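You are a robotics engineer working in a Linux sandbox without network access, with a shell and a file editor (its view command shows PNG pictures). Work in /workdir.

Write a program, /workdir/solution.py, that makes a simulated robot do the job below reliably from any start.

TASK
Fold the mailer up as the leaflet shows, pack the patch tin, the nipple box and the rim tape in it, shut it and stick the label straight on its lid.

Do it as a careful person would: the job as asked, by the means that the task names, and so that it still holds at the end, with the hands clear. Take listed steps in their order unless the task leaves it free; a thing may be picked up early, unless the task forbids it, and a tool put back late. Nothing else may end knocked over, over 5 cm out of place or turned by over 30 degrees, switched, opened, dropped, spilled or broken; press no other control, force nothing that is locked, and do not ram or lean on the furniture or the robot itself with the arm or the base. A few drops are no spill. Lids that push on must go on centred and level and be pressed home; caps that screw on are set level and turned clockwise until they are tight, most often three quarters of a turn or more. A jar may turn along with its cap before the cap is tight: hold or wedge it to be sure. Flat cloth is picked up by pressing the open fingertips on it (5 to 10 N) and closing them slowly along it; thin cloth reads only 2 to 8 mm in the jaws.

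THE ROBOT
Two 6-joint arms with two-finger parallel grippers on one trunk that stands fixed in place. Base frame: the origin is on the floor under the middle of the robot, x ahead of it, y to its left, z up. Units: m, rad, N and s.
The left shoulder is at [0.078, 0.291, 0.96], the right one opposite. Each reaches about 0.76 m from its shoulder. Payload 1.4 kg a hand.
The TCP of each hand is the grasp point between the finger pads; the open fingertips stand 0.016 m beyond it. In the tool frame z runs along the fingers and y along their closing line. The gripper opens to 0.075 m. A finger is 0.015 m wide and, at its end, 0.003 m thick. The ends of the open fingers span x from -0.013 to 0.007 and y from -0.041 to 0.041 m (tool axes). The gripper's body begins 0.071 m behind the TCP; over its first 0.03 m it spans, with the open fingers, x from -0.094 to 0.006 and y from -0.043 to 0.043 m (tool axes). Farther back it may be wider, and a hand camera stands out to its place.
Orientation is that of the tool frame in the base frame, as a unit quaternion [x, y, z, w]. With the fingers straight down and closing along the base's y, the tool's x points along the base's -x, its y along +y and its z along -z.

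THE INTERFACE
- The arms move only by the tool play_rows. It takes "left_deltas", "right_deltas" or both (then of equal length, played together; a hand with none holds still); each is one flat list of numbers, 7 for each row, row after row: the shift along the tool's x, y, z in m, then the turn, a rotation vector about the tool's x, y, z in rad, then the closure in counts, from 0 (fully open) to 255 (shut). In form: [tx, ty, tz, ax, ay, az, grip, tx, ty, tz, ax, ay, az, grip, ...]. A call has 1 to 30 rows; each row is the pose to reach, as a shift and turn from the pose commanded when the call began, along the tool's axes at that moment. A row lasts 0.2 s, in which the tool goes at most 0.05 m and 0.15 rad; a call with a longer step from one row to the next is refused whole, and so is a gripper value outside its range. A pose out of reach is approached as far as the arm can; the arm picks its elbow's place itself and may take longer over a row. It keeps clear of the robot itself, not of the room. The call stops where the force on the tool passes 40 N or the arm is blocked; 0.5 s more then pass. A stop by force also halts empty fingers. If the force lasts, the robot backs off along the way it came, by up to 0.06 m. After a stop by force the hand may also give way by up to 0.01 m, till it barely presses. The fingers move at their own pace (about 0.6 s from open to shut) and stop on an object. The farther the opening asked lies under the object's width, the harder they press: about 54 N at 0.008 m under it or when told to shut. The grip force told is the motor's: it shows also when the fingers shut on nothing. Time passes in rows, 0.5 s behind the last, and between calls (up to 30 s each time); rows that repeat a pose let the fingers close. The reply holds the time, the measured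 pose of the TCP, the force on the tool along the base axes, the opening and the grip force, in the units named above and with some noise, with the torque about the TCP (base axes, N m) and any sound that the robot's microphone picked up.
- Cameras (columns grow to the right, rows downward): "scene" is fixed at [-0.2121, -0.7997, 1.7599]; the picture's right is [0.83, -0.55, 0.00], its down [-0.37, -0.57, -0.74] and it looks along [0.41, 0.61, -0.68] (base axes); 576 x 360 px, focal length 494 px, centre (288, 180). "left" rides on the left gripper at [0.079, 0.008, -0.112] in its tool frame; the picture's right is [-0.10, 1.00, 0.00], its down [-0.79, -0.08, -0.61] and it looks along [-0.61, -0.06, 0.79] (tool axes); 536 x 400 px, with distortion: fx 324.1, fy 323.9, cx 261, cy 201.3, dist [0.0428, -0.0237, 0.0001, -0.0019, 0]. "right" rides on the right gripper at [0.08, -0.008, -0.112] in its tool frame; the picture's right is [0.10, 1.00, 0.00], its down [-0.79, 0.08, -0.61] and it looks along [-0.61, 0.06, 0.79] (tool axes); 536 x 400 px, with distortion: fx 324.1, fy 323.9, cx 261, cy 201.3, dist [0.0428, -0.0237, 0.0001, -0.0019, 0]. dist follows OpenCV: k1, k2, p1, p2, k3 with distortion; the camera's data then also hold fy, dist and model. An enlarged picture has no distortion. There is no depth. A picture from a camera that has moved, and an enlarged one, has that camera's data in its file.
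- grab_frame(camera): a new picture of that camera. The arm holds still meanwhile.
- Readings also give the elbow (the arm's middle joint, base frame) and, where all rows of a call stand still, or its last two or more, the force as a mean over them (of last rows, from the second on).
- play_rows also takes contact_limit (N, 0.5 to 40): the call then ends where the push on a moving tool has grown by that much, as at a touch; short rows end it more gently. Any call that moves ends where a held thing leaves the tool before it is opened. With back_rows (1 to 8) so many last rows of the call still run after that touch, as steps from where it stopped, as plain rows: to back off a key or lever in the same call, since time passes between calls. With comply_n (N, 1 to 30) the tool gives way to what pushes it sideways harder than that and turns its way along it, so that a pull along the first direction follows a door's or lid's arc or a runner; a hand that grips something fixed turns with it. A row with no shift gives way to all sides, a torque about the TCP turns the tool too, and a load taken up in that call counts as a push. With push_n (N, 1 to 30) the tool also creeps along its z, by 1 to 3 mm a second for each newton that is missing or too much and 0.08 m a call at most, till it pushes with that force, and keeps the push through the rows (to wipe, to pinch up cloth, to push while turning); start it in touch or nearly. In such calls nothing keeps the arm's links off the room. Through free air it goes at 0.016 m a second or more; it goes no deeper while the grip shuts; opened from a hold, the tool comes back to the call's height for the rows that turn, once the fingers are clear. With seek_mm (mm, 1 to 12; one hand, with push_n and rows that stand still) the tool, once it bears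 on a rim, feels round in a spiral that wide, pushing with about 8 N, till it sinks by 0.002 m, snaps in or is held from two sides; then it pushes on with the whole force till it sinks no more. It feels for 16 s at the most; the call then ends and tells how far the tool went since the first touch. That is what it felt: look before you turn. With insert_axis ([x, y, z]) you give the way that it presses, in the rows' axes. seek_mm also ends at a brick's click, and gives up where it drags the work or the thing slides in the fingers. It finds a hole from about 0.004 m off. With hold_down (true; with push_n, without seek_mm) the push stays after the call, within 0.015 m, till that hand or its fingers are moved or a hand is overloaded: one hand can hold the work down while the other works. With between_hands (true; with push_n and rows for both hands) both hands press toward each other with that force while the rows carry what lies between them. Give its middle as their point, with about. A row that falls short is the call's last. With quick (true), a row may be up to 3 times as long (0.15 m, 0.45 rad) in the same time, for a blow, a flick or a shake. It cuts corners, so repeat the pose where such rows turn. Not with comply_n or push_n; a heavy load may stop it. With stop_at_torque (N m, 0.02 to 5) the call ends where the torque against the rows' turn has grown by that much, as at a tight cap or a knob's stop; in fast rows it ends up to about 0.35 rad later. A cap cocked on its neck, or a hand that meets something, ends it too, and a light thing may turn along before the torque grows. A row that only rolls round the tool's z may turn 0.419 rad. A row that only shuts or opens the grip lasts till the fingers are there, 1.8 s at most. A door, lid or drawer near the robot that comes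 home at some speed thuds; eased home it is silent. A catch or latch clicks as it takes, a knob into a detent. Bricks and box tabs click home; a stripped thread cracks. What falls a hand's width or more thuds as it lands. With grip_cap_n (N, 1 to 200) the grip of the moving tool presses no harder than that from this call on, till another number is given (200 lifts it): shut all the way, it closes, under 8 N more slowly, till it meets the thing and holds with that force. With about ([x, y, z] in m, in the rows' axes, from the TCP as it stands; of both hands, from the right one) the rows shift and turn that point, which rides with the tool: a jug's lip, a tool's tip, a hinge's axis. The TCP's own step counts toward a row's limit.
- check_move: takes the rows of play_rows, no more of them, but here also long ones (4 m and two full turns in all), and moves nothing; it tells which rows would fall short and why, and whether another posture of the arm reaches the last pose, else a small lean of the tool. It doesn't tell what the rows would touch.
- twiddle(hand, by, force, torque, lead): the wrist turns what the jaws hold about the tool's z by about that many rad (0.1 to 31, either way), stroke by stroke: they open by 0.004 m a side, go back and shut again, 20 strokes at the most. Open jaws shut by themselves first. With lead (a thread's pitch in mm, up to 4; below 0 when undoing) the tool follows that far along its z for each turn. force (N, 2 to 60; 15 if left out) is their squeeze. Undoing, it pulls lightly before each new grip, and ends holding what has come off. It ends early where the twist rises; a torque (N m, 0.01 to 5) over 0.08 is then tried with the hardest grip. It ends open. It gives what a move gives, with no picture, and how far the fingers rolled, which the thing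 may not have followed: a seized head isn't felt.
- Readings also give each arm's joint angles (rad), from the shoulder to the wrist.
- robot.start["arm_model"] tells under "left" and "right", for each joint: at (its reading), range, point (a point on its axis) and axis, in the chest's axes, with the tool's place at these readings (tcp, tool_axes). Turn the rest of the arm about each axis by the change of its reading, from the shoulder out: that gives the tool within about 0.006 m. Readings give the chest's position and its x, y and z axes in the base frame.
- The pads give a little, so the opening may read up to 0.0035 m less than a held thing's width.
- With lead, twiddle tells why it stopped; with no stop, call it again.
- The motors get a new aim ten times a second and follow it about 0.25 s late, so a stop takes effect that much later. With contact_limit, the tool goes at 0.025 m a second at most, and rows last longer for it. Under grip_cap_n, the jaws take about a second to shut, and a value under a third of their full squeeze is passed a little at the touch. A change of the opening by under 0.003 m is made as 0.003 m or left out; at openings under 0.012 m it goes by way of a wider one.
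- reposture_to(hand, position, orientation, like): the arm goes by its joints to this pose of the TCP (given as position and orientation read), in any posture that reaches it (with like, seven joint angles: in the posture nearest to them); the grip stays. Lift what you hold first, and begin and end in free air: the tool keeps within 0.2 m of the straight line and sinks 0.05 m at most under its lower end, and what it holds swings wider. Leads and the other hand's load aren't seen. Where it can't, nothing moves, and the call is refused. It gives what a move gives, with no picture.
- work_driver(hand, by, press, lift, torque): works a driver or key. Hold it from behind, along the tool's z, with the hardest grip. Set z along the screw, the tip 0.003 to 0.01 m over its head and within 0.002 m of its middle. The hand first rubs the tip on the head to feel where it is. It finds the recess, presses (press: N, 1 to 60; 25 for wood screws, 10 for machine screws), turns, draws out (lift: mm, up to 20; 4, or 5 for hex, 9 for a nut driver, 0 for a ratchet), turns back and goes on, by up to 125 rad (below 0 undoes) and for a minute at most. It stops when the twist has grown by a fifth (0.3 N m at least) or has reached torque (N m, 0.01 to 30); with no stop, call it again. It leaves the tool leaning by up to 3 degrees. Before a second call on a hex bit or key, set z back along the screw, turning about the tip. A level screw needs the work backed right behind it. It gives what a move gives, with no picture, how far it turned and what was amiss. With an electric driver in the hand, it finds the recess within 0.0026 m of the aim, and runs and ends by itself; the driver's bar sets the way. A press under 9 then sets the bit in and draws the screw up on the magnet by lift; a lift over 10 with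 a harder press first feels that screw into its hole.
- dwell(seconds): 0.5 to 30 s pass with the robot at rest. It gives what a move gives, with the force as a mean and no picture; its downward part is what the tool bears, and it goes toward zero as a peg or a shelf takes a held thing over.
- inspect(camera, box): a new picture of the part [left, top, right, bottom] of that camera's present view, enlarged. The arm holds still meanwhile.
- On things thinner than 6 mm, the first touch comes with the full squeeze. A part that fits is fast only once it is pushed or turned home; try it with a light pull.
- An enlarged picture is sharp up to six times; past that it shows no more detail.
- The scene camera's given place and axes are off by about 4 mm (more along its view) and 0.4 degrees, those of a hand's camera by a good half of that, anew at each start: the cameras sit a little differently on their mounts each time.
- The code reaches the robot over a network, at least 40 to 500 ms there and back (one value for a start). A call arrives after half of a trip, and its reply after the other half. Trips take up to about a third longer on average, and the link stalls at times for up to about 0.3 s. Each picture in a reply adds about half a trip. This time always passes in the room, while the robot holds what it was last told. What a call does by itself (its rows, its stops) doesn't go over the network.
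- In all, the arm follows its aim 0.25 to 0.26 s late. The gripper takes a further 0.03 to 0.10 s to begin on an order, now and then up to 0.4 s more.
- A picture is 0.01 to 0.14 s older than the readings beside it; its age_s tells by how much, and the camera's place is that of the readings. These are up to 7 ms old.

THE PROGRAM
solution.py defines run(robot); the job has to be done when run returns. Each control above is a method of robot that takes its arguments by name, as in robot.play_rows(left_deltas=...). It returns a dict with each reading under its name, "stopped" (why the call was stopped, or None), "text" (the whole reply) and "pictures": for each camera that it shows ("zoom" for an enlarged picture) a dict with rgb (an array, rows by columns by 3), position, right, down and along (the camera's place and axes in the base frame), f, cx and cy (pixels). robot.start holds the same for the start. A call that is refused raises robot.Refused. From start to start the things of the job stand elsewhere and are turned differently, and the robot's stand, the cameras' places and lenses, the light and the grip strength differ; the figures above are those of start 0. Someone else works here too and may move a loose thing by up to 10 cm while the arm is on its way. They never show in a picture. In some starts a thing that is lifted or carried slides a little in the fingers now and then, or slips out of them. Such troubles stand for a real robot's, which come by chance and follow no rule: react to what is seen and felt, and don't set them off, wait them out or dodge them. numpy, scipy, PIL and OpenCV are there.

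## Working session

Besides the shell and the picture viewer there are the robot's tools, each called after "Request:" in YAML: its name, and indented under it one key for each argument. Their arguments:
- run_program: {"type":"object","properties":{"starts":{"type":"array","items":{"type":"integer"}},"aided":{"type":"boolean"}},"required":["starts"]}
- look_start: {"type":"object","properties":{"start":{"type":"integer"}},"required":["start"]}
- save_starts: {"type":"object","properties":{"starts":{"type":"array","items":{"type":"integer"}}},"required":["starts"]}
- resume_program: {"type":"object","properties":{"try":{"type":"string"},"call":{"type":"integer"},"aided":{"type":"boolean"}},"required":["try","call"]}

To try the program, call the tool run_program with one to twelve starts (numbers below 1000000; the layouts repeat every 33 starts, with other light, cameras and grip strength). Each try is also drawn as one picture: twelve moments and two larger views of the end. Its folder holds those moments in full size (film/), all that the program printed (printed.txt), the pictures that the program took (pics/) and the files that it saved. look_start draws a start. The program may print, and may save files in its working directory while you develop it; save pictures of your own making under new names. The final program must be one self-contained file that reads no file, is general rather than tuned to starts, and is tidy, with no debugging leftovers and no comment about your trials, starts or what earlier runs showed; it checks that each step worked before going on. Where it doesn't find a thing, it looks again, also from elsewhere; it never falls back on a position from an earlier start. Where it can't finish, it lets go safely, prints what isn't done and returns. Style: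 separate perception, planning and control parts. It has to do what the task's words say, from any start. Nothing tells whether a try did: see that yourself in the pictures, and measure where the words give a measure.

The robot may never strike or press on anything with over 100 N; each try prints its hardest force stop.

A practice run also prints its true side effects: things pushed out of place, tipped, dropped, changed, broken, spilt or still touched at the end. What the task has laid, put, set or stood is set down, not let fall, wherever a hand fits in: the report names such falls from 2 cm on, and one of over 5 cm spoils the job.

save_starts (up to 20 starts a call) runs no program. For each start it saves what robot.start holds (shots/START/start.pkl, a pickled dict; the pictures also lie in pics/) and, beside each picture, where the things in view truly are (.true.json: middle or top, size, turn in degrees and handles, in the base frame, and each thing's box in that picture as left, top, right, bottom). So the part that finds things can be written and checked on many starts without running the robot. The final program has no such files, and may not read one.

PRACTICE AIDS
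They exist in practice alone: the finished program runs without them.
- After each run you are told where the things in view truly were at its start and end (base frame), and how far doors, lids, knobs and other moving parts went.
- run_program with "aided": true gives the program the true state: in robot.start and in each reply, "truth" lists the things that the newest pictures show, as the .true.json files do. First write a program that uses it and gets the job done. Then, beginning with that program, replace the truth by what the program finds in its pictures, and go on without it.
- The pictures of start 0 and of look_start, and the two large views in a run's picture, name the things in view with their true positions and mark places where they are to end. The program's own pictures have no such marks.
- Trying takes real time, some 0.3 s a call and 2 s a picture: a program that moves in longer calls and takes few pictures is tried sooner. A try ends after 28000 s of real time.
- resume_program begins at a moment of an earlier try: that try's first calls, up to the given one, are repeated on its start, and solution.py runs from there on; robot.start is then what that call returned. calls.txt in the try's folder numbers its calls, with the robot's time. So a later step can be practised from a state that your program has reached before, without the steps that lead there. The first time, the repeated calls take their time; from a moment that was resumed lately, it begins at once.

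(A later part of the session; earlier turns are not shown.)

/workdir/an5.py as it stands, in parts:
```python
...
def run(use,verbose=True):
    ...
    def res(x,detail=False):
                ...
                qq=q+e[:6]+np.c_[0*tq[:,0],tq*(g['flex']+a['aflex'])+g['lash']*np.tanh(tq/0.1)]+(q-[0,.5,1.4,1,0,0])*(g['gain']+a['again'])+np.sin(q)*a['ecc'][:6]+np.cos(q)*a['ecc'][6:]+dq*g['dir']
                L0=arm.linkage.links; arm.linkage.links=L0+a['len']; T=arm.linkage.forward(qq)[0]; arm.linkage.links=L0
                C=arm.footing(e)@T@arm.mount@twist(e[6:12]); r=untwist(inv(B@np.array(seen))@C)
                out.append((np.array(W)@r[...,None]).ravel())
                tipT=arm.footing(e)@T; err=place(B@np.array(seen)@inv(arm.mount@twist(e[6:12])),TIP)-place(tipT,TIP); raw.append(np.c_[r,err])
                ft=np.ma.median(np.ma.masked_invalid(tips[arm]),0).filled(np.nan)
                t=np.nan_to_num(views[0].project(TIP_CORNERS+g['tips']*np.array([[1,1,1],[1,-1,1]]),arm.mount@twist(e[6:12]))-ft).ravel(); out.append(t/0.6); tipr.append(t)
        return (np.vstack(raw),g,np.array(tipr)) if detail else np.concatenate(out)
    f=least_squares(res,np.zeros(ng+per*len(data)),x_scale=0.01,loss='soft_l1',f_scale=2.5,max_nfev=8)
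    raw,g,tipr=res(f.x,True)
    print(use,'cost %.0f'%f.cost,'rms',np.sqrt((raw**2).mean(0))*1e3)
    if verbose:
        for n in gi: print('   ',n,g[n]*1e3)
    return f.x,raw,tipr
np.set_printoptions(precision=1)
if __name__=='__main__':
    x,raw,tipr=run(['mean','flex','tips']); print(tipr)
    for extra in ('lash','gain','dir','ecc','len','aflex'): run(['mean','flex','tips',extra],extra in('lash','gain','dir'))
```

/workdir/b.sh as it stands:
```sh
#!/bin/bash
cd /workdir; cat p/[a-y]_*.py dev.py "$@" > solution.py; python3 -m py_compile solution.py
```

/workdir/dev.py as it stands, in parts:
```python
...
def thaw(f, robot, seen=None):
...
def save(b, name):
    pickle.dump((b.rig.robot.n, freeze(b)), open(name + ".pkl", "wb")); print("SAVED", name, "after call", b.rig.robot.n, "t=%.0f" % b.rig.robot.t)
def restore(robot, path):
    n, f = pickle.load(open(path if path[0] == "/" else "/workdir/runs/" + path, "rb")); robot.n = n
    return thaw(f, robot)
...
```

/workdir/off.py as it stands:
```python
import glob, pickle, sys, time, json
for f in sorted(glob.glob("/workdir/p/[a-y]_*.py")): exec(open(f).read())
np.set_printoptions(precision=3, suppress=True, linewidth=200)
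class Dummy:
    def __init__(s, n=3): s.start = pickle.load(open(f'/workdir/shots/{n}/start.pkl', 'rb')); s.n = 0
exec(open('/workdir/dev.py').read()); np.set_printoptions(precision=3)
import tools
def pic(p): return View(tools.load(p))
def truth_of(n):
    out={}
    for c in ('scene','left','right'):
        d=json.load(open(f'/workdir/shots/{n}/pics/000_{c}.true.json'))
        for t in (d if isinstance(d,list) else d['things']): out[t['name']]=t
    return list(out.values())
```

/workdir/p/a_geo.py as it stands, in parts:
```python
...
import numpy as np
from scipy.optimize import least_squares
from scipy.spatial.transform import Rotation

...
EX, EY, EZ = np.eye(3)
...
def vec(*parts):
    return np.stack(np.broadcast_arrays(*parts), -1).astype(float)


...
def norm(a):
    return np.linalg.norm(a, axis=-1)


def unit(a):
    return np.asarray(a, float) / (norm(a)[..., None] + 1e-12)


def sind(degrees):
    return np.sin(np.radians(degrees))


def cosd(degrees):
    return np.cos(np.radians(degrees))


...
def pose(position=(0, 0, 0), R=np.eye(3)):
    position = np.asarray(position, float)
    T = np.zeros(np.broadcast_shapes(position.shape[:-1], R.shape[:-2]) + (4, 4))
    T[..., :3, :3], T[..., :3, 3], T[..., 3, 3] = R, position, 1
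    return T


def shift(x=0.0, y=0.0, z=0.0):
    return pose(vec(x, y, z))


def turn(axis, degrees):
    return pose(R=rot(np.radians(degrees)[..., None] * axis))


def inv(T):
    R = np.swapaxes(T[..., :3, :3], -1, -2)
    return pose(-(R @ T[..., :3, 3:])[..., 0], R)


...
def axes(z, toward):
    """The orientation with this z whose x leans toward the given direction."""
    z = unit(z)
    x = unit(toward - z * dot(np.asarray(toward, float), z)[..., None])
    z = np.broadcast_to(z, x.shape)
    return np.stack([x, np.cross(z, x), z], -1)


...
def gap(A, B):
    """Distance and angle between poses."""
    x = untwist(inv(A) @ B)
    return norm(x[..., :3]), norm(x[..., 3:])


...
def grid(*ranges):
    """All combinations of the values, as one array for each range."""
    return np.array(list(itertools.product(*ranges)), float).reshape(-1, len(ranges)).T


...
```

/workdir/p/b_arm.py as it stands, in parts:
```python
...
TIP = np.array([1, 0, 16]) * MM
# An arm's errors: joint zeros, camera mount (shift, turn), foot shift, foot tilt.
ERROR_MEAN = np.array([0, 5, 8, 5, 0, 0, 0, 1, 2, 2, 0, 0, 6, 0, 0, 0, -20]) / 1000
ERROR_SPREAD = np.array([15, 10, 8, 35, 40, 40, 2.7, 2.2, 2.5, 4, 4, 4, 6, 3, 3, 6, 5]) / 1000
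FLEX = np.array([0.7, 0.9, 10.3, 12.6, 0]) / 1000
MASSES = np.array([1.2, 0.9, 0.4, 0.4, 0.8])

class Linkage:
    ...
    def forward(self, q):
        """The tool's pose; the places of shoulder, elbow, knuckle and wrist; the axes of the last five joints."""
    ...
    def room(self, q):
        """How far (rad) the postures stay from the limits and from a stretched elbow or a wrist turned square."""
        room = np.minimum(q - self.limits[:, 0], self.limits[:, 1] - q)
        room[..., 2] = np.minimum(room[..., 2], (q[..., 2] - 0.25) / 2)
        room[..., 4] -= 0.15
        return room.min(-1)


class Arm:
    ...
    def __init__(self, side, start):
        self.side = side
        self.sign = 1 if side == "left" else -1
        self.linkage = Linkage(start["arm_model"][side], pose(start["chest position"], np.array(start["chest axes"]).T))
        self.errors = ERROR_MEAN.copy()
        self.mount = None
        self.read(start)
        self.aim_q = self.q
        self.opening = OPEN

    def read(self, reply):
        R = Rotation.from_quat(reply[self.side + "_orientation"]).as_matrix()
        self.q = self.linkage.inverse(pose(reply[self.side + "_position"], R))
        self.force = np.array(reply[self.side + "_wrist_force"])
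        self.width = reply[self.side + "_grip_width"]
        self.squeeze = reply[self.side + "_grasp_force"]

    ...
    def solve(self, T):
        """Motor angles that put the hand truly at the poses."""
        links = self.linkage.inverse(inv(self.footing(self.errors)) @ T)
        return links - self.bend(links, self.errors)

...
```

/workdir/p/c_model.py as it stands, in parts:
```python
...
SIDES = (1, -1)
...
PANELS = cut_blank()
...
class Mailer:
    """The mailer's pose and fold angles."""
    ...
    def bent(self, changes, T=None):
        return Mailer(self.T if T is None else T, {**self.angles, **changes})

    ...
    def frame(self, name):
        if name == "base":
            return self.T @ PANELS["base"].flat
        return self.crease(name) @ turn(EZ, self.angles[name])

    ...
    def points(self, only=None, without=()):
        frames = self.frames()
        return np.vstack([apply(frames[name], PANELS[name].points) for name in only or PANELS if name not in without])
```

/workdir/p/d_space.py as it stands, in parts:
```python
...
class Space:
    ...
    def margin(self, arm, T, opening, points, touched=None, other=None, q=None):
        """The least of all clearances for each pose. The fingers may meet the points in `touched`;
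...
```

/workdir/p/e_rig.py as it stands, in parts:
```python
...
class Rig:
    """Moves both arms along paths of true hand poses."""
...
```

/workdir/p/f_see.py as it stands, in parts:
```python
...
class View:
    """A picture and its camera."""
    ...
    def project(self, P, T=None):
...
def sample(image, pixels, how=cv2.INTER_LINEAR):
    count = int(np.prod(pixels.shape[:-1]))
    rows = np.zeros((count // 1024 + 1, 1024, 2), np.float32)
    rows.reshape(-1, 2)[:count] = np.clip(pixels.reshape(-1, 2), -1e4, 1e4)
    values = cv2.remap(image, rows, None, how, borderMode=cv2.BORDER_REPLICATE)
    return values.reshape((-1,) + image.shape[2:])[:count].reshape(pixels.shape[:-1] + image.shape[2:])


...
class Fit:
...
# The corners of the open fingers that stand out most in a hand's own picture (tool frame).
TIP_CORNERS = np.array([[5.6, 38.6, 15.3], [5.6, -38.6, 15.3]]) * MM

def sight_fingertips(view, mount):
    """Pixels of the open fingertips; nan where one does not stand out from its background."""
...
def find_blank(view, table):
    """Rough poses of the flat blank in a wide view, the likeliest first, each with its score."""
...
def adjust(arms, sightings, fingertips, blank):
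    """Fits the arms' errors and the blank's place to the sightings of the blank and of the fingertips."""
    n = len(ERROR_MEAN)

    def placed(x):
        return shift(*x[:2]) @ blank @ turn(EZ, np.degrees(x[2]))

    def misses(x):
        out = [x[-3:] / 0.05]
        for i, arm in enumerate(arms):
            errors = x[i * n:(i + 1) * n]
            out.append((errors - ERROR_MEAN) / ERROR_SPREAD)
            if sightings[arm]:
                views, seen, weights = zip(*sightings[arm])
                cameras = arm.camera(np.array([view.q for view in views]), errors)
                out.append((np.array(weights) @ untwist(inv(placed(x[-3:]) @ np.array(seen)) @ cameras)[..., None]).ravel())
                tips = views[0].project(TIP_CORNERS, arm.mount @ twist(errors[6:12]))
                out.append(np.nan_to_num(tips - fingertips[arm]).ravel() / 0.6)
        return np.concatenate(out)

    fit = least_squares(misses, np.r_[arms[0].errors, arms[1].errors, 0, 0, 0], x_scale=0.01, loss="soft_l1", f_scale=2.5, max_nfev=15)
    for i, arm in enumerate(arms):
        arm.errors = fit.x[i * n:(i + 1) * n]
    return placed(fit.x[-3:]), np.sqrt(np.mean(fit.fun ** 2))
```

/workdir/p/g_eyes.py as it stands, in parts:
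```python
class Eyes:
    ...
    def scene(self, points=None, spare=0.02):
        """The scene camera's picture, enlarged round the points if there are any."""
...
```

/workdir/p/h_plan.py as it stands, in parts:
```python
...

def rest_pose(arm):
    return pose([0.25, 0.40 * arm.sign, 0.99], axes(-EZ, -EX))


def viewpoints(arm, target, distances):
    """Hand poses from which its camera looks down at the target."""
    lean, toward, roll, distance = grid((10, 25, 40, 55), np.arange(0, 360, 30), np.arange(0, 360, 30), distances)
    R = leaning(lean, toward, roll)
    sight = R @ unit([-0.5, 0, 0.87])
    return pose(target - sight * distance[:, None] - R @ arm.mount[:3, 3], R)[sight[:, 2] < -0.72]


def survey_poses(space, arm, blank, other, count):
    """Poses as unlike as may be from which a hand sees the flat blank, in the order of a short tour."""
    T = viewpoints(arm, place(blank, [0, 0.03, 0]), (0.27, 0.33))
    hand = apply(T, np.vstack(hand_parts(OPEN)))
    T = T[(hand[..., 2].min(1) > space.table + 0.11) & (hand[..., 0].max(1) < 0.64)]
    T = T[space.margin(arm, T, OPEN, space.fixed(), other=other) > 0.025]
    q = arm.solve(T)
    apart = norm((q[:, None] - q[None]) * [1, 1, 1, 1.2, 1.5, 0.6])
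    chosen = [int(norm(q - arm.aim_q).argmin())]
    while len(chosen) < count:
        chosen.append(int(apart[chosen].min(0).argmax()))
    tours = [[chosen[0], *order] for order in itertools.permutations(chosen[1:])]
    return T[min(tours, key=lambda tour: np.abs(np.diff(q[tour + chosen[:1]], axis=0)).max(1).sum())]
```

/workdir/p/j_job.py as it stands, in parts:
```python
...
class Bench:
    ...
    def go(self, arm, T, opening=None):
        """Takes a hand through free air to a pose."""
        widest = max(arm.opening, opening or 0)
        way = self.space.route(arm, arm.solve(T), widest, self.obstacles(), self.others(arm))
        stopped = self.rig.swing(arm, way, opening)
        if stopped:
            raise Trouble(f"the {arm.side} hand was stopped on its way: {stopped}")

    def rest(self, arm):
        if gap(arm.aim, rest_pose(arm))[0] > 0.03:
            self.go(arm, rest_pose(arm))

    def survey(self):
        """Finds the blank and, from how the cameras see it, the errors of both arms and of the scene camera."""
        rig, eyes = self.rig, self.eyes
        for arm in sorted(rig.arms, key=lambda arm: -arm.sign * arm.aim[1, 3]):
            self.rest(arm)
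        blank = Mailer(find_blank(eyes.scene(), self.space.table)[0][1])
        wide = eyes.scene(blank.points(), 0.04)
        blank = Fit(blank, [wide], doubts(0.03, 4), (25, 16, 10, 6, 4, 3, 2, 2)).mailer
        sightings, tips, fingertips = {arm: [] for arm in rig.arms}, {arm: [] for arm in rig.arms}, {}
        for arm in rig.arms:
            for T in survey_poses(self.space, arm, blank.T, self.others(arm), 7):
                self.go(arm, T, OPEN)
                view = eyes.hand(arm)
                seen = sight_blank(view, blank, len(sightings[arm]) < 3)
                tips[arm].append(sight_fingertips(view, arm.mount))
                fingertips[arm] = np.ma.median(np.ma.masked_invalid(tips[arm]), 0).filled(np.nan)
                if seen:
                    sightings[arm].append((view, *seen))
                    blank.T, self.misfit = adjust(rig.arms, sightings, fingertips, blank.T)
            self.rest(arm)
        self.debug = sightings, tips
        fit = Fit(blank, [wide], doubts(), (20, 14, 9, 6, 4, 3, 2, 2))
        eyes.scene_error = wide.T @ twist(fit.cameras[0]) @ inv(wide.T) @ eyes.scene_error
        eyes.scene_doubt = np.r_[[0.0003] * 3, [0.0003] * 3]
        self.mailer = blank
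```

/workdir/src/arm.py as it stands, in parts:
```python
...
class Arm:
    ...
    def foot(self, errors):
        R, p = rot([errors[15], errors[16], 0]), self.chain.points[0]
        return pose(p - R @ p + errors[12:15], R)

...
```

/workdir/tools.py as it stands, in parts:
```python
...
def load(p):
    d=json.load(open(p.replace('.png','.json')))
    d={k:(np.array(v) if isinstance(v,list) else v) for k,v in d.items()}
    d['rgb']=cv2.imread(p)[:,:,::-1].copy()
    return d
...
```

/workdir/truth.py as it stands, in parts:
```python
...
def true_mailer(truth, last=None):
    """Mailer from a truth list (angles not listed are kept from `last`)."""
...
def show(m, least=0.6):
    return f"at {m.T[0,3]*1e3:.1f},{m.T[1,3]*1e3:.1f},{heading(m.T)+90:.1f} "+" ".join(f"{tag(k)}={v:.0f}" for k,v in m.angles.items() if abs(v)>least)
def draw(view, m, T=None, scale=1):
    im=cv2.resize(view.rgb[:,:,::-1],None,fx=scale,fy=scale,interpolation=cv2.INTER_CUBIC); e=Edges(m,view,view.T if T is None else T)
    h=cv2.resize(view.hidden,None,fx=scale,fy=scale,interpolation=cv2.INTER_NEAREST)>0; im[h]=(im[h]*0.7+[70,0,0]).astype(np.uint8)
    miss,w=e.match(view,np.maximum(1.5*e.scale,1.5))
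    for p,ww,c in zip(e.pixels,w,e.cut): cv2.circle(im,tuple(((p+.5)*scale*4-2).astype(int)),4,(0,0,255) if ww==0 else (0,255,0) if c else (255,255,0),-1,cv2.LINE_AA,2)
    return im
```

```bash
cd /workdir && python3 - <<'E'
s=open('an5.py').read()
s=s.replace("    f=least_squares(res,np.zeros(ng+per*len(data)),x_scale=0.01,loss='soft_l1',f_scale=2.5,max_nfev=8)\n","""    x=np.zeros(ng+per*len(data))
    for it in range(3):
        r=res(x); J=np.stack([(res(x+1e-6*e)-r)/1e-6 for e in np.eye(len(x))],1); d=0*x
        for _ in range(20):
            w=1/(1+((r+J@d)/3)**2); d=-np.linalg.solve((J.T*w)@J,J.T@(w*r))
        x=x+d
    class f: pass
    f.x=x; f.cost=(9*np.log1p((res(x)/3)**2)).sum()
""")
s=s.replace("print(tipr)","print(np.c_[raw[:21],raw[21:]]*1e3)")
open('an5.py','w').write(s)
E
time python3 an5.py
```

```text
['mean', 'flex', 'tips'] cost 359 rms [0.9 1.7 0.5 5.  3.  1.5 0.7 0.8 0.7]
    flex [  1.   -0.1  15.   15.4 -13.5]
    mean [ -4.6  -9.2   3.7   7.2   4.5  14.2   0.3   0.4   4.4   2.8   1.2  -2.2   3.3   1.3  -0.5  12.1 -14.1]
    tips [-1.8  0.9  4.3]
[[  0.1  -1.8   0.   -5.3   2.4  -1.   -0.2  -0.8   0.8   0.7  -1.2   0.2  -1.5  -3.5  -0.4   0.1   0.5   0.9]
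 [  1.3   1.1   0.3   0.8  -3.4  -1.2   0.5   1.1   0.4   1.    1.9  -0.2   3.8  -3.4   1.3  -1.    0.6  -0.8]
 [ -0.3  -0.7  -0.9  -1.9  -0.2  -2.2  -0.3  -0.7  -0.8   0.7  -0.3   1.   -0.2   0.4   0.8  -0.5  -0.7   0.9]
 [ -0.3   1.3   0.2   3.2   0.8   1.1  -0.5  -0.6  -0.2   1.    0.4  -1.2   0.6  -3.2   0.2   0.3  -0.5  -1.2]
 [ -0.4   0.5   0.3   3.5  -0.1   2.1  -0.3   0.2   0.1   0.1   0.5   0.1   1.    1.2  -2.7   0.4   0.    0.1]
 [ -1.3  -1.7  -0.3  -5.    3.6  -0.1  -0.1   1.2   0.2  -1.3   2.    0.3   2.3   3.8  -1.9   1.2  -0.9  -1. ]
 [ -0.5  -0.4  -0.2  -0.3  -0.6   2.4   0.4   0.4  -0.2   0.   -1.7  -0.7  -3.5   0.4   2.5  -1.    0.7  -0.6]
 [ -1.   -1.    0.2  -4.1  -0.7   1.   -0.9   0.5   0.5   0.6  -0.2  -0.   -0.8   1.1  -0.9  -0.7  -0.3   0.1]
 [ -0.    0.2  -0.8   0.9  -2.5  -1.1   0.8  -0.   -0.4  -0.9   1.8  -0.2   4.7   1.9   0.7  -0.6  -0.8  -0.8]
 [  0.3  -0.2   0.3   1.8   2.2   0.5  -0.7  -0.6   0.1   1.1   1.1   1.    4.6  -4.7   0.8   0.3  -0.2   1. ]
 [  0.8  -0.5   0.4  -3.1  -1.2  -0.1  -0.6  -0.2   0.3  -1.   -0.9   0.   -2.1   3.   -1.2  -0.3   0.7   0.3]
 [ -0.1   0.1  -0.5  -1.    1.   -0.9   0.3  -0.2  -0.4  -1.1  -3.5  -1.  -12.3   3.9   3.3   0.6   1.6  -0.9]
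 [  1.1  -0.3  -0.3   0.1  -0.9  -1.2  -0.    1.1  -0.1   0.6   1.7  -0.3   0.4  -3.5   0.2   1.5   0.8   0.2]
 [  1.6   4.2   0.3  13.7  -4.2  -1.    1.9  -1.1  -1.   -1.7  -1.7   0.2  -4.4   4.1  -1.7  -0.3  -1.2   1. ]
 [  0.1   0.1  -0.   -0.8  -2.1   1.2  -0.1   0.1  -0.2  -0.6  -2.3  -0.1  -4.9  -2.1   1.2  -0.4   1.4   1.1]
 [ -1.7   0.   -0.1   0.6   4.5  -0.2   0.4  -0.9  -0.1  -0.1  -0.1  -1.   -1.5   0.2  -0.    0.2   0.2  -0.9]
 [  1.    0.7  -0.2   2.9  -2.9  -0.2  -0.5   0.3  -0.4  -1.6   5.6   0.5  18.1   3.9  -0.4   2.   -2.1  -1.2]
 [ -1.6  -2.6  -0.2  -5.1   8.4  -4.    0.6   1.4   1.2  -0.8   0.1  -0.2   0.2   4.2   3.    0.1  -0.2  -0.2]
 [ -1.1  -0.3  -0.7  -1.7   4.    0.2   0.    0.5  -0.7   0.6   1.6   0.2   2.8  -2.1  -1.4  -0.6   1.   -0.4]
 [ -0.8   1.1   0.7   2.1   0.3   1.   -0.4  -0.9   0.8  -0.2   1.1   0.7   6.5   2.   -1.9  -0.4   0.    0.6]
 [  0.    0.6   0.4   2.8   0.1   1.3   0.   -0.1   0.5   1.9  -1.8  -0.2  -5.2  -4.4   0.   -0.5  -1.5   0.2]]
['mean', 'flex', 'tips', 'lash'] cost 339 rms [0.9 1.7 0.5 4.9 2.7 1.7 0.7 0.8 0.7]
    flex [ 0.8 -0.1  9.4 11.4 -0.4]
    lash [-2.6 -0.8  2.6  1.  -2.5]
    mean [ -4.2  -5.8   4.9   6.4   4.6  14.5   0.3   0.4   4.6   3.2   1.2  -2.4   3.    1.3  -0.   13.4 -13. ]
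    tips [-1.7  0.8  4.2]
['mean', 'flex', 'tips', 'gain'] cost 348 rms [0.9 1.7 0.5 4.9 2.8 1.4 0.7 0.8 0.7]
    flex [  0.3  -0.   14.2  15.2 -14.4]
    mean [ -3.2  -7.6  11.8   5.9   4.5  14.2   0.3   0.4   4.4   3.4   1.3  -2.2   4.4   0.4  -0.8  10.5 -15.9]
    tips [-1.9  0.9  4.3]
    gain [ 2.5  2.3 -5.5 -5.4 -2.4 -0.4]
['mean', 'flex', 'tips', 'dir'] cost 331 rms [0.9 1.7 0.5 4.9 2.8 1.5 0.7 0.8 0.6]
    flex [  0.9  -1.1  17.   18.5 -15.5]
    mean [ -4.1  -8.6  10.3   5.5   4.7  14.6   0.3   0.4   4.6   3.7   1.2  -2.2   3.3   1.2   0.1  12.3 -14.3]
    tips [-1.9  0.9  4.7]
    dir [ 0.7 -0.8 -1.2 -0.2  0.6 -0.7]
['mean', 'flex', 'tips', 'ecc'] cost 284 rms [0.9 1.6 0.4 4.7 2.3 1.1 0.7 0.8 0.6]
['mean', 'flex', 'tips', 'len'] cost 346 rms [0.9 1.7 0.5 5.  2.9 1.5 0.7 0.8 0.7]
['mean', 'flex', 'tips', 'aflex'] cost 347 rms [0.9 1.7 0.5 4.9 2.9 1.6 0.7 0.8 0.7]
real	0m16.218s
user	0m18.635s
sys	0m0.104s
```

```bash
cd /workdir && python3 - <<'E'
exec(open('/workdir/off.py').read())
np.set_printoptions(precision=1)
R=[];ims=[]
for n in range(33):
    rig=Rig(Dummy(n))
    for a in rig.arms:
        h=View(rig.robot.start['pictures'][a.side]); mount=inv(a.linkage.forward(a.q)[0])@h.T
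        tips=sight_fingertips(h,mount); g=h.project(TIP_CORNERS,mount); R.append((tips-g).ravel())
        if n<9:
          for t,p in zip(tips,g):
            px=p+np.stack(np.meshgrid(np.arange(-16,16,0.25),np.arange(-14,18,0.25)),-1); im=sample(h.rgb,px,cv2.INTER_CUBIC)[:,:,::-1].copy()
            if np.isfinite(t[0]): cv2.circle(im,tuple(((t-p+[16,14])*4).astype(int)),2,(0,0,255),-1)
            ims.append(im)
R=np.array(R); ok=np.isfinite(R).all(1); d=R[ok]
print(np.sort(d[:,0]-d[:,2]), np.median(d,0), np.median(np.abs(d-np.median(d,0)),0)*1.48, np.sort(d[:,1]-d[:,3]))
tools.grid(ims,'v/a.png',cols=12,size=(128,128))
E
```

```text
[-21.9  -2.8  -2.8  -1.6  -1.1   0.6   0.8   0.8   0.9   1.6   2.    2.1   3.3   3.4   3.4   3.6   3.6   4.    4.1   4.5   4.8   4.8   5.    5.2   5.2   5.2   5.4   5.4   6.3   6.4   6.4   6.8   6.9
   7.4   8.1  10.1  10.8  20.9] [ 1.1 -0.9 -2.8 -0.9] [4.1 3.5 4.7 3.7] [-1.8 -1.5 -1.5 -1.5 -1.2 -1.2 -1.2 -1.2 -1.  -0.8 -0.5 -0.5 -0.5 -0.5 -0.2 -0.2 -0.2 -0.2  0.   0.   0.   0.   0.   0.   0.2  0.2  0.2  0.5  0.5  0.5  0.5  0.5  0.8  0.8  1.   1.   4.8 16. ]
```

View /workdir/v/a.png

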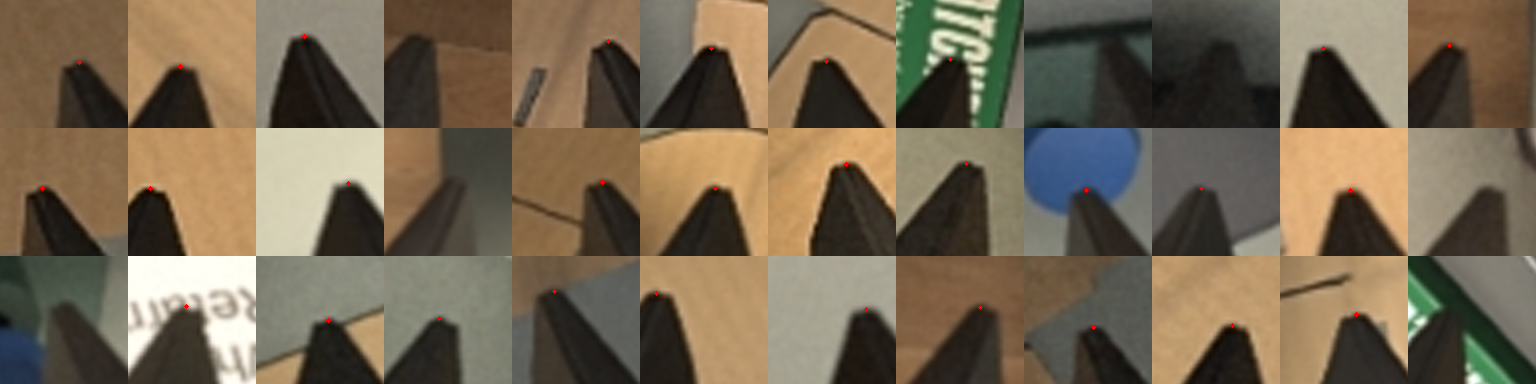

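```bash
cd /workdir && sed -i 's/TIP_CORNERS = np.array(\[\[5.6, 38.6, 15.3\], \[5.6, -38.6, 15.3\]\])/TIP_CORNERS = np.array([[5.7, 38.75, 15.5], [5.7, -38.75, 15.5]])/' p/f_see.py && python3 - <<'E'
import re
s=open('/workdir/an5.py').read(); exec(s[:s.index("if __name__")])
x,raw,tipr=run(['mean','flex']); print(tipr.ravel())
E
```

```text
['mean', 'flex'] cost 375 rms [1.1 1.7 0.5 5.  3.2 1.4 0.7 0.9 0.7]
    flex [  1.2   0.   14.4  15.1 -12.5]
    mean [ -4.4 -11.9   4.4   8.2   4.6  14.7   0.3   0.4   3.4   2.4   1.4  -2.2   3.9   0.7  -2.3  10.9 -15.5]
[ 0.2  0.  -1.  -0.3  1.5 -0.1 -0.1  0.6 -0.   0.1 -0.7 -0.4  0.4  0.1  0.4  0.4  0.2  0.2 -1.  -0.1  0.3  0.  -0.   0.3]
```

```bash
cd /workdir && python3 - <<'E'
s=open('p/b_arm.py').read()
a=s.index("ERROR_MEAN ="); b=s.index("MASSES =")
s=s[:a]+'''ERROR_MEAN = np.array([0, -6, 5, 7, 0, 0, 0.3, 0, 3.4, 2, 1, 0, 4, 0, -1.5, 0, -17]) / 1000
ERROR_MIRRORED = np.array([-2, 0, 0, 0, 2, 5, 0, 0, 0, 0, 0, 0, 0, 0.7, 0, 10, 0]) / 1000
ERROR_SPREAD = np.array([15, 12, 10, 35, 40, 40, 2.2, 2.2, 2.7, 4, 4, 4, 4, 3, 3, 5, 5]) / 1000
FLEX = np.array([1.0, 0.2, 13.5, 15, -10]) / 1000
'''+s[b:]
s=s.replace("        self.errors = ERROR_MEAN.copy()\n","        self.errors = self.usual_errors()\n")
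s=s.replace("    def read(self, reply):","    def usual_errors(self):\n        return ERROR_MEAN + self.sign * ERROR_MIRRORED\n\n    def read(self, reply):")
open('p/b_arm.py','w').write(s)
s=open('p/f_see.py').read()
s=s.replace("(errors - ERROR_MEAN) / ERROR_SPREAD","(errors - arm.usual_errors()) / ERROR_SPREAD")
a=s.index("    fit = least_squares(misses"); b=s.index("    for i, arm in enumerate(arms):\n        arm.errors")
s=s[:a]+"    x, left_over = settle(misses, np.r_[arms[0].errors, arms[1].errors, 0, 0, 0], 3.0)\n"+s[b:]
s=s.replace("arm.errors = fit.x[","arm.errors = x[").replace("return placed(fit.x[-3:]), np.sqrt(np.mean(fit.fun ** 2))","return placed(x[-3:]), np.sqrt(np.mean(left_over ** 2))")
open('p/f_see.py','w').write(s)
s=open('p/a_geo.py').read()
s=s.replace("from scipy.optimize import least_squares\n","")
s+='''
def settle(misses, x, soft, rounds=3):
    """Least squares that heeds misses beyond `soft` less and less; gives the solution and its misses."""
    for _ in range(rounds):
        miss = misses(x)
        J, step = np.stack([(misses(x + 1e-6 * e) - miss) / 1e-6 for e in np.eye(len(x))], 1), 0 * x
        weight = np.ones(len(miss))
        for _ in range(15):
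            step = -np.linalg.solve((J.T * weight) @ J, J.T @ (weight * miss))
            weight = 1 / (1 + ((miss + J @ step) / soft) ** 2)
        x = x + step
    return x, misses(x)

'''
open('p/a_geo.py','w').write(s)
s=open('p/h_plan.py').read()
a=s.index("def rest_pose"); b=s.index("def viewpoints")
s=s[:a]+'''def rest_pose(arm, eye, points):
    """A pose high up on the arm's own side in which it hides the least of these points from the eye."""
    x, y, z = grid((0.17, 0.24, 0.32), (0.2, 0.3, 0.4, 0.5), (1.02, 1.12))
    base = unit(vec(arm.linkage.foot[0] - x, arm.linkage.foot[1] - y * arm.sign, 0))
    T = pose(vec(x, y * arm.sign, z), axes(-EZ, base))
    q = arm.solve(T)
    joints = np.concatenate([arm.linkage.forward(q)[1], T[:, None, :3, 3]], 1)
    spine = np.linspace(joints[:, :-1], joints[:, 1:], 6, axis=2).reshape(len(T), -1, 1, 3) - eye
    hides = (norm(np.cross(spine, unit(points - eye))) < 0.06).any(1).mean(1)
    return T[np.argmin(hides + (arm.linkage.room(q) < 0.1) + 0.2 * norm(vec(x - 0.24, y - 0.36, z - 1.02)))]


'''+s[b:]
open('p/h_plan.py','w').write(s)
s=open('p/j_job.py').read()
a=s.index("    def rest(self"); b=s.index("    def survey")
s=s[:a]+'''    def rest(self, arm):
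        T = rest_pose(arm, self.eyes.wide.T[:3, 3], self.mailer.points()[::8] if self.mailer else self.middle())
        if gap(arm.aim, T)[0] > 0.03:
            self.go(arm, T)

    def middle(self):
        """Points all over the part of the table that both hands reach."""
        return grid(np.linspace(0.22, 0.72, 9), np.linspace(-0.3, 0.35, 11), [self.space.table]).T

'''+s[b:]
s=s.replace("find_blank(eyes.scene(), self","find_blank(eyes.scene(self.middle(), 0.04), self")
open('p/j_job.py','w').write(s)
E
cat > recal.py <<'E'
exec(open('/workdir/off.py').read())
np.set_printoptions(precision=1)
for d in sys.argv[1:]:
    b,sg,tips=thaw(pickle.load(open(d+'/survey.dat','rb')),Dummy()); n=pickle.load(open(d+'/cal.pkl','rb'))[0]
    ft={a:np.ma.median(np.ma.masked_invalid(tips[a]),0).filled(np.nan) for a in tips}; old=b.mailer.T
    b.mailer.T,mis=adjust(b.rig.arms,sg,ft,old); b.eyes.scene_error=b.mailer.T@inv(old)@b.eyes.scene_error
    b.flat_true=true_mailer(truth_of(int(d.split('start')[1]))).T; b.flat_est=b.mailer.T
    print(show(b.mailer),'|',show(Mailer(b.flat_true)),mis); b.rig.robot.n=n; b.rig.robot.t=0; save(b,d+'/cal2')
    for a in b.rig.arms: print(a.errors*1e3)
E
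python3 recal.py runs/026_start3 runs/026_start2 runs/026_start28
```

```text
at 402.7,13.9,-0.9  | at 407.9,12.0,-0.7  1.236502601139088
SAVED runs/026_start3/cal2 after call 35 t=0
[-26.3  -2.8   9.8  11.7 -57.7  32.2   3.5  -0.4   4.8   6.1   1.   -3.6   1.2  -0.8   0.9   6.  -17.7]
[ -0.2  -8.9   0.6  52.3 -15.8 -31.2  -1.9  -0.3   4.9   1.9  -0.   -0.9   6.8   0.8  -4.7 -10.4 -15.6]
at 410.9,-26.2,0.6  | at 410.0,-25.0,1.0  0.9827069392706455
SAVED runs/026_start2/cal2 after call 35 t=0
[-19.9  -7.9  -1.1 -16.5 -14.6  10.6  -1.3   1.2   4.9   1.9  -0.3  -2.7   0.9   1.7  -2.1  10.3 -17.3]
[ -6.2 -20.2   4.7  27.5 -26.6 -26.9   1.4   1.    1.2   2.6   4.2   1.9   7.1  -1.7  -4.6 -12.8 -13.1]
at 345.6,142.0,-6.9  | at 340.5,143.2,-6.6  1.0562994448840868
SAVED runs/026_start28/cal2 after call 35 t=0
[  6.7 -12.8  17.1 -20.   41.8   0.4   1.7   0.5   4.9   1.6   0.5  -3.8   4.5   1.3  -0.4  11.2 -16.5]
[ -2.4   0.5 -10.5   1.6 -24.9 -45.4  -1.1  -1.9  -1.7  -1.1   0.3   1.3   3.5  -1.3  -0.3 -11.2 -16.4]
```

```bash
cd /workdir && cat src/e4.py; grep -v '^truly' runs/015_start3/printed.txt | cut -c1-170 | head -30; for d in 016 017 018 019 020; do grep -l "top, w in" runs/${d}_start3/solution.py; done
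```

```text
def run(robot):
    robot = Spy(robot); rig = restore(robot, "/workdir/runs/009_start3/held.pkl"); M = rig.M
    L, R = rig.left, rig.right
    pt = (-0.002, -0.0375, 0.016)
    def P(u, z, lean=15):
        s, c = np.sin(np.radians(lean)), np.cos(np.radians(lean))
        return tipat(M, (u, 0, z), fingers=(-s, 0, -c), point=pt)
    look = lambda tag: shot(rig, tag, apply(M, [0.16, 0, 0.04]), 0.16)
    rig.move(R, P(250, 40))
    rig.move(R, P(243, -1.7), speed=0.06)
    rig.move(R, P(229, -0.7), speed=0.015); state(rig, R, "in", pt)
    A = lambda r, th: P(88.2 + r * np.cos(np.radians(th)), -0.7 + r * np.sin(np.radians(th)), 15 - 0.0 * th)
    for a, b in ((0, 8), (8, 16), (16, 24), (24, 32), (32, 40)):
        rig.move(R, *[A(141, t) for t in np.linspace(a, b, 4)[1:]], speed=0.02); state(rig, R, f"th {b}", pt); look(f"th{b}")
    rig.move(R, A(180, 40)); look("off")
    rig.take(robot.dwell(seconds=10)); look("later")
    save(rig, "lifted")
  [19] down r tip [  29.9 -135.8    0.8] aim-at [ 0.1  1.8 -1.8] F [ 0.2 -0.2  1.1] w 75.0
  [20] in r tip [  29.3 -128.8    0.2] aim-at [ 0.7  1.8 -1.2] F [ 1.  -2.1  0.3] w 75.0
  [20]     r tip [ 29.3 -53.9   5.1] aim-at [ 0.7  1.7 -0.9] F [ 1.  -2.1  0.3] w 75.0
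  [21] press r tip [  29.9 -129.3   -2.7] aim-at [ 0.1  1.8 -6.3] F [ 2.3 -2.4 15.7] w 74.9
  [21]     r tip [ 30.3 -54.3   0.1] aim-at [-0.3  1.8 -6.1] F [ 2.3 -2.4 15.7] w 74.9
[22] pressed:  | M=[0.409, 0.012, 0.732] yaw -91.0 tilt 0
  [23] pinch r tip [  30.2 -129.5   -2.7] aim-at [-0.2  2.  -6.3] F [ 1.9 -3.1 14.2] w 73.1
5.9
[24] pinched:  | M=[0.409, 0.012, 0.732] yaw -91.0 tilt 0
SAVED pinched after call 24
  [25] th 10 r tip [  29.7 -128.4    9.5] aim-at [ 0.3  1.7 -5.7] F [ 0.5 -4.5 11.3] w 73.0
  [25]     r tip [ 30.  -54.1  -0.3] aim-at [ 0.   1.7 -5.9] F [ 0.5 -4.5 11.3] w 73.0
4.7
[26] th10: FW=9.6 | M=[0.409, 0.012, 0.731] yaw -91.0 tilt 0
  [27] th 20 r tip [  29.2 -125.2   22.9] aim-at [ 0.8  1.5 -6.6] F [ 1.1 -2.   9.5] w 71.7
  [27]     r tip [ 29.2 -53.8   0. ] aim-at [ 0.8  1.5 -6.6] F [ 1.1 -2.   9.5] w 71.7
0.0
[28] th20: FW=2.5 | M=[0.409, 0.012, 0.732] yaw -91.0 tilt 0
  [29] th 30 r tip [  28.1 -120.3   35.6] aim-at [ 1.9  1.7 -7.6] F [-1.8  1.7  9.5] w 71.7
  [29]     r tip [ 28.5 -54.2   0.3] aim-at [ 1.5  1.9 -7.2] F [-1.8  1.7  9.5] w 71.7
0.1
[30] th30: FW=2.5 | M=[0.409, 0.012, 0.732] yaw -91.0 tilt 0
[31] up: FW=2.5 | M=[0.409, 0.012, 0.732] yaw -91.0 tilt 0
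[33] open: FW=2.5 | M=[0.409, 0.012, 0.732] yaw -91.0 tilt 0
[35] off: FW=2.5 | M=[0.409, 0.012, 0.732] yaw -91.0 tilt 0
[37] later: FW=2.5 | M=[0.409, 0.012, 0.732] yaw -91.0 tilt 0
SAVED lifted after call 37
runs/016_start3/solution.py
```

```bash
cd /workdir && cat >> p/h_plan.py <<'E'

def clasp(x, z, slant, flip):
    """The tool in a panel's frame, with the tips at (x, z) on both faces; it comes in over the free end,
    slanted toward the panel's z by so many degrees."""
    back = vec(cosd(slant), 0, sind(slant))
    R = axes(-back, flip[..., None] * np.cross(back, EY))
    return pose(vec(x, 0, z) - R @ TIP, R)

E
cat > t_b.py <<'E'
exec(open('/workdir/off.py').read())
b=restore(Dummy(),'026_start3/cal2.pkl'); L,R=b.rig.arms
def table(x,y,yaw,wall,arm,side):
    m=Mailer(shift(x,y,0.7315)@turn(EZ,yaw-90.)); ear=(wall+' ear',side); up=np.sign(PANELS[ear].high+PANELS[ear].low+1e-9)
    up=np.sign((inv(PANELS[ear].flat)@PANELS[wall].flat)[2,0])
    sl,fl=grid(np.arange(-10,71,10),SIDES); G=clasp(0.024,up*0.012,up*sl,fl)
    out={}
    for th in list(range(0,131,10))+[140,147]:
        phs=range(0,71,10) if th<95 else [min(0,-2*(th-133))]
        for ph in phs:
            s=m.bent({wall:float(th),ear:float(ph)}); T=s.frame(ear)@G
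            out[th,ph]=b.space.margin(arm,T,0.003,s.points(without=[ear,wall]),touched=s.points([ear,wall]))
    ths=sorted({k[0] for k in out})
    for i in range(len(sl)):
        row=[]
        for th in ths:
            ok=[ph for (t,ph),v in out.items() if t==th and v[i]>0.004]
            row.append('  . ' if not ok else ' ok ' if th>95 else f' {min(ok)//10}-{max(ok)//10}')
        if sum(r!='  . ' for r in row)>4: print(f'  b{sl[i]:3.0f} f{fl[i]:2.0f}',''.join(row))
for x,y,yaw in ((0.41,0,0),(0.36,0,0),(0.38,0,-20),(0.38,0,20),(0.38,0.1,0)):
    print(x,y,yaw,'back, right arm, right ear  ',''.join(f'{t:4d}' for t in list(range(0,131,10))+[140,147])[-20:]); table(x,y,yaw,'back',R,1)
E
time python3 t_b.py
```

```text
0.41 0 0 back, right arm, right ear    110 120 130 140 147
  b-10 f 1  3-7 3-7 3-7 4-7 5-7 6-7  .   .   .   .   .   .   .   .   .   . 
  b  0 f 1  3-7 3-7 2-7 3-7 3-7 4-7 6-7  .   .   .   .   .   .   .   .   . 
  b 10 f 1   .  2-7 2-7 2-7 2-7 3-7 4-7 5-7  .   .   .   .   .   .   .   . 
  b 20 f 1   .   .  3-7 3-7 3-7 3-7 3-7 3-7 3-7  .   .   .   .   .   .   . 
  b 30 f 1   .   .   .  4-7 4-7 4-7 4-7 4-7 4-7 4-7  .   .   .   .   .   . 
  b 40 f 1   .   .   .   .  7-7 7-7 7-7 7-7 7-7 7-7  .   .   .   .   .   . 
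  b 40 f-1   .   .   .   .   .  1-1 1-1 0-1 0-1 0-1 ok  ok   .   .  ok  ok 
  b 50 f-1   .   .   .   .   .  1-1 0-1 0-1 0-1 0-1 ok  ok  ok  ok  ok  ok 
  b 60 f-1   .   .   .   .   .   .  1-1 0-1 0-1 0-1 ok  ok  ok  ok  ok  ok 
0.36 0 0 back, right arm, right ear    110 120 130 140 147
  b-10 f 1  3-7 3-7 3-7 4-7 5-7 6-7  .   .   .   .   .   .   .   .   .   . 
  b  0 f 1  3-7 3-7 2-7 3-7 3-7 4-7 6-7  .   .   .   .   .   .   .   .   . 
  b 10 f 1  3-7 2-7 2-7 2-7 2-7 3-7 4-7 5-7  .   .   .   .   .   .   .   . 
  b 20 f 1  5-5 3-7 3-7 3-7 3-7 3-7 3-7 3-7 3-7  .   .   .   .   .   .   . 
  b 30 f 1   .   .  4-7 4-7 4-7 4-7 4-7 4-7 4-7 4-7  .   .   .   .   .   . 
  b 40 f 1   .   .   .  7-7 7-7 7-7 7-7 7-7 7-7 7-7  .   .   .   .   .   . 
  b 40 f-1   .   .   .   .   .  1-1 1-1 0-1 0-1 0-1 ok  ok   .   .  ok  ok 
  b 50 f-1   .   .   .   .  1-1 0-1 0-1 0-1 0-1 0-1 ok  ok  ok  ok  ok  ok 
  b 60 f-1   .   .   .   .   .  1-1 0-1 0-1 0-1 0-1 ok  ok  ok  ok  ok  ok 
0.38 0 -20 back, right arm, right ear    110 120 130 140 147
  b-10 f 1  3-7 3-7 3-7 4-7 5-7 6-7  .   .   .   .   .   .   .   .   .   . 
  b  0 f 1  3-7 3-7 2-7 3-7 3-7 4-7 6-7  .   .   .   .   .   .   .   .  ok 
  b 10 f 1  3-7 2-7 2-7 2-7 2-7 3-7 4-7 5-7  .   .   .   .   .   .   .  ok 
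  b 20 f 1  4-7 3-7 3-7 3-7 3-7 3-7 3-7 3-7 3-7  .   .   .   .   .   .  ok 
  b 30 f 1  5-7 4-7 4-7 4-7 4-7 4-7 4-7 4-7 4-7 4-7  .   .   .   .   .   . 
  b 40 f 1   .  7-7 7-7 7-7 7-7 7-7 7-7 7-7 7-7 7-7  .   .   .   .   .   . 
0.38 0 20 back, right arm, right ear    110 120 130 140 147
  b-10 f 1  3-7 3-7 3-7 4-7 5-7 6-7  .   .   .   .   .   .   .   .   .   . 
  b  0 f 1   .  4-7 3-7 3-7 3-7 4-7 6-7  .   .   .   .   .   .   .   .   . 
  b 10 f 1   .   .  5-7 3-7 2-7 3-7 4-7 5-7  .   .   .   .   .   .   .   . 
  b 20 f 1   .   .   .  5-7 3-7 3-7 3-7 3-7 3-7  .   .   .   .   .   .   . 
  b 30 f 1   .   .   .   .  5-7 4-7 4-7 4-7 4-7 4-7  .   .   .   .   .   . 
  b 40 f 1   .   .   .   .  7-7 7-7 7-7 7-7 7-7 7-7  .   .   .   .   .   . 
  b 40 f-1   .   .   .   .   .   .  2-2 1-2 0-2 0-2 ok  ok   .   .  ok  ok 
  b 50 f-1   .   .   .   .   .   .  2-2 1-2 0-2 0-2 ok  ok  ok  ok  ok  ok 
  b 60 f-1   .   .   .   .   .   .   .  1-2 0-2 0-2 ok  ok  ok  ok  ok  ok 
0.38 0.1 0 back, right arm, right ear    110 120 130 140 147
  b-10 f 1  3-7 3-7 3-7 4-7 5-7 6-7  .   .   .   .   .   .   .   .   .   . 
  b  0 f 1  3-7 3-7 2-7 3-7 3-7 4-7 6-7  .   .   .   .   .   .   .   .   . 
  b 10 f 1  3-5 2-7 2-7 2-7 2-7 3-7 4-7 5-7  .   .   .   .   .   .   .  ok 
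  b 20 f 1   .  3-5 3-7 3-7 3-7 3-7 3-7 3-7 3-7  .   .   .   .   .   .  ok 
  b 30 f 1   .   .   .  4-7 4-7 4-7 4-7 4-7 4-7 4-7  .   .   .   .   .   . 
  b 40 f 1   .   .   .   .  7-7 7-7 7-7 7-7 7-7 7-7  .   .   .   .   .   . 
  b 50 f-1   .   .   .   .   .  0-0 0-0 0-0  .   .   .   .   .  ok  ok  ok 
real	0m1.353s
user	0m1.397s
sys	0m0.084s
```

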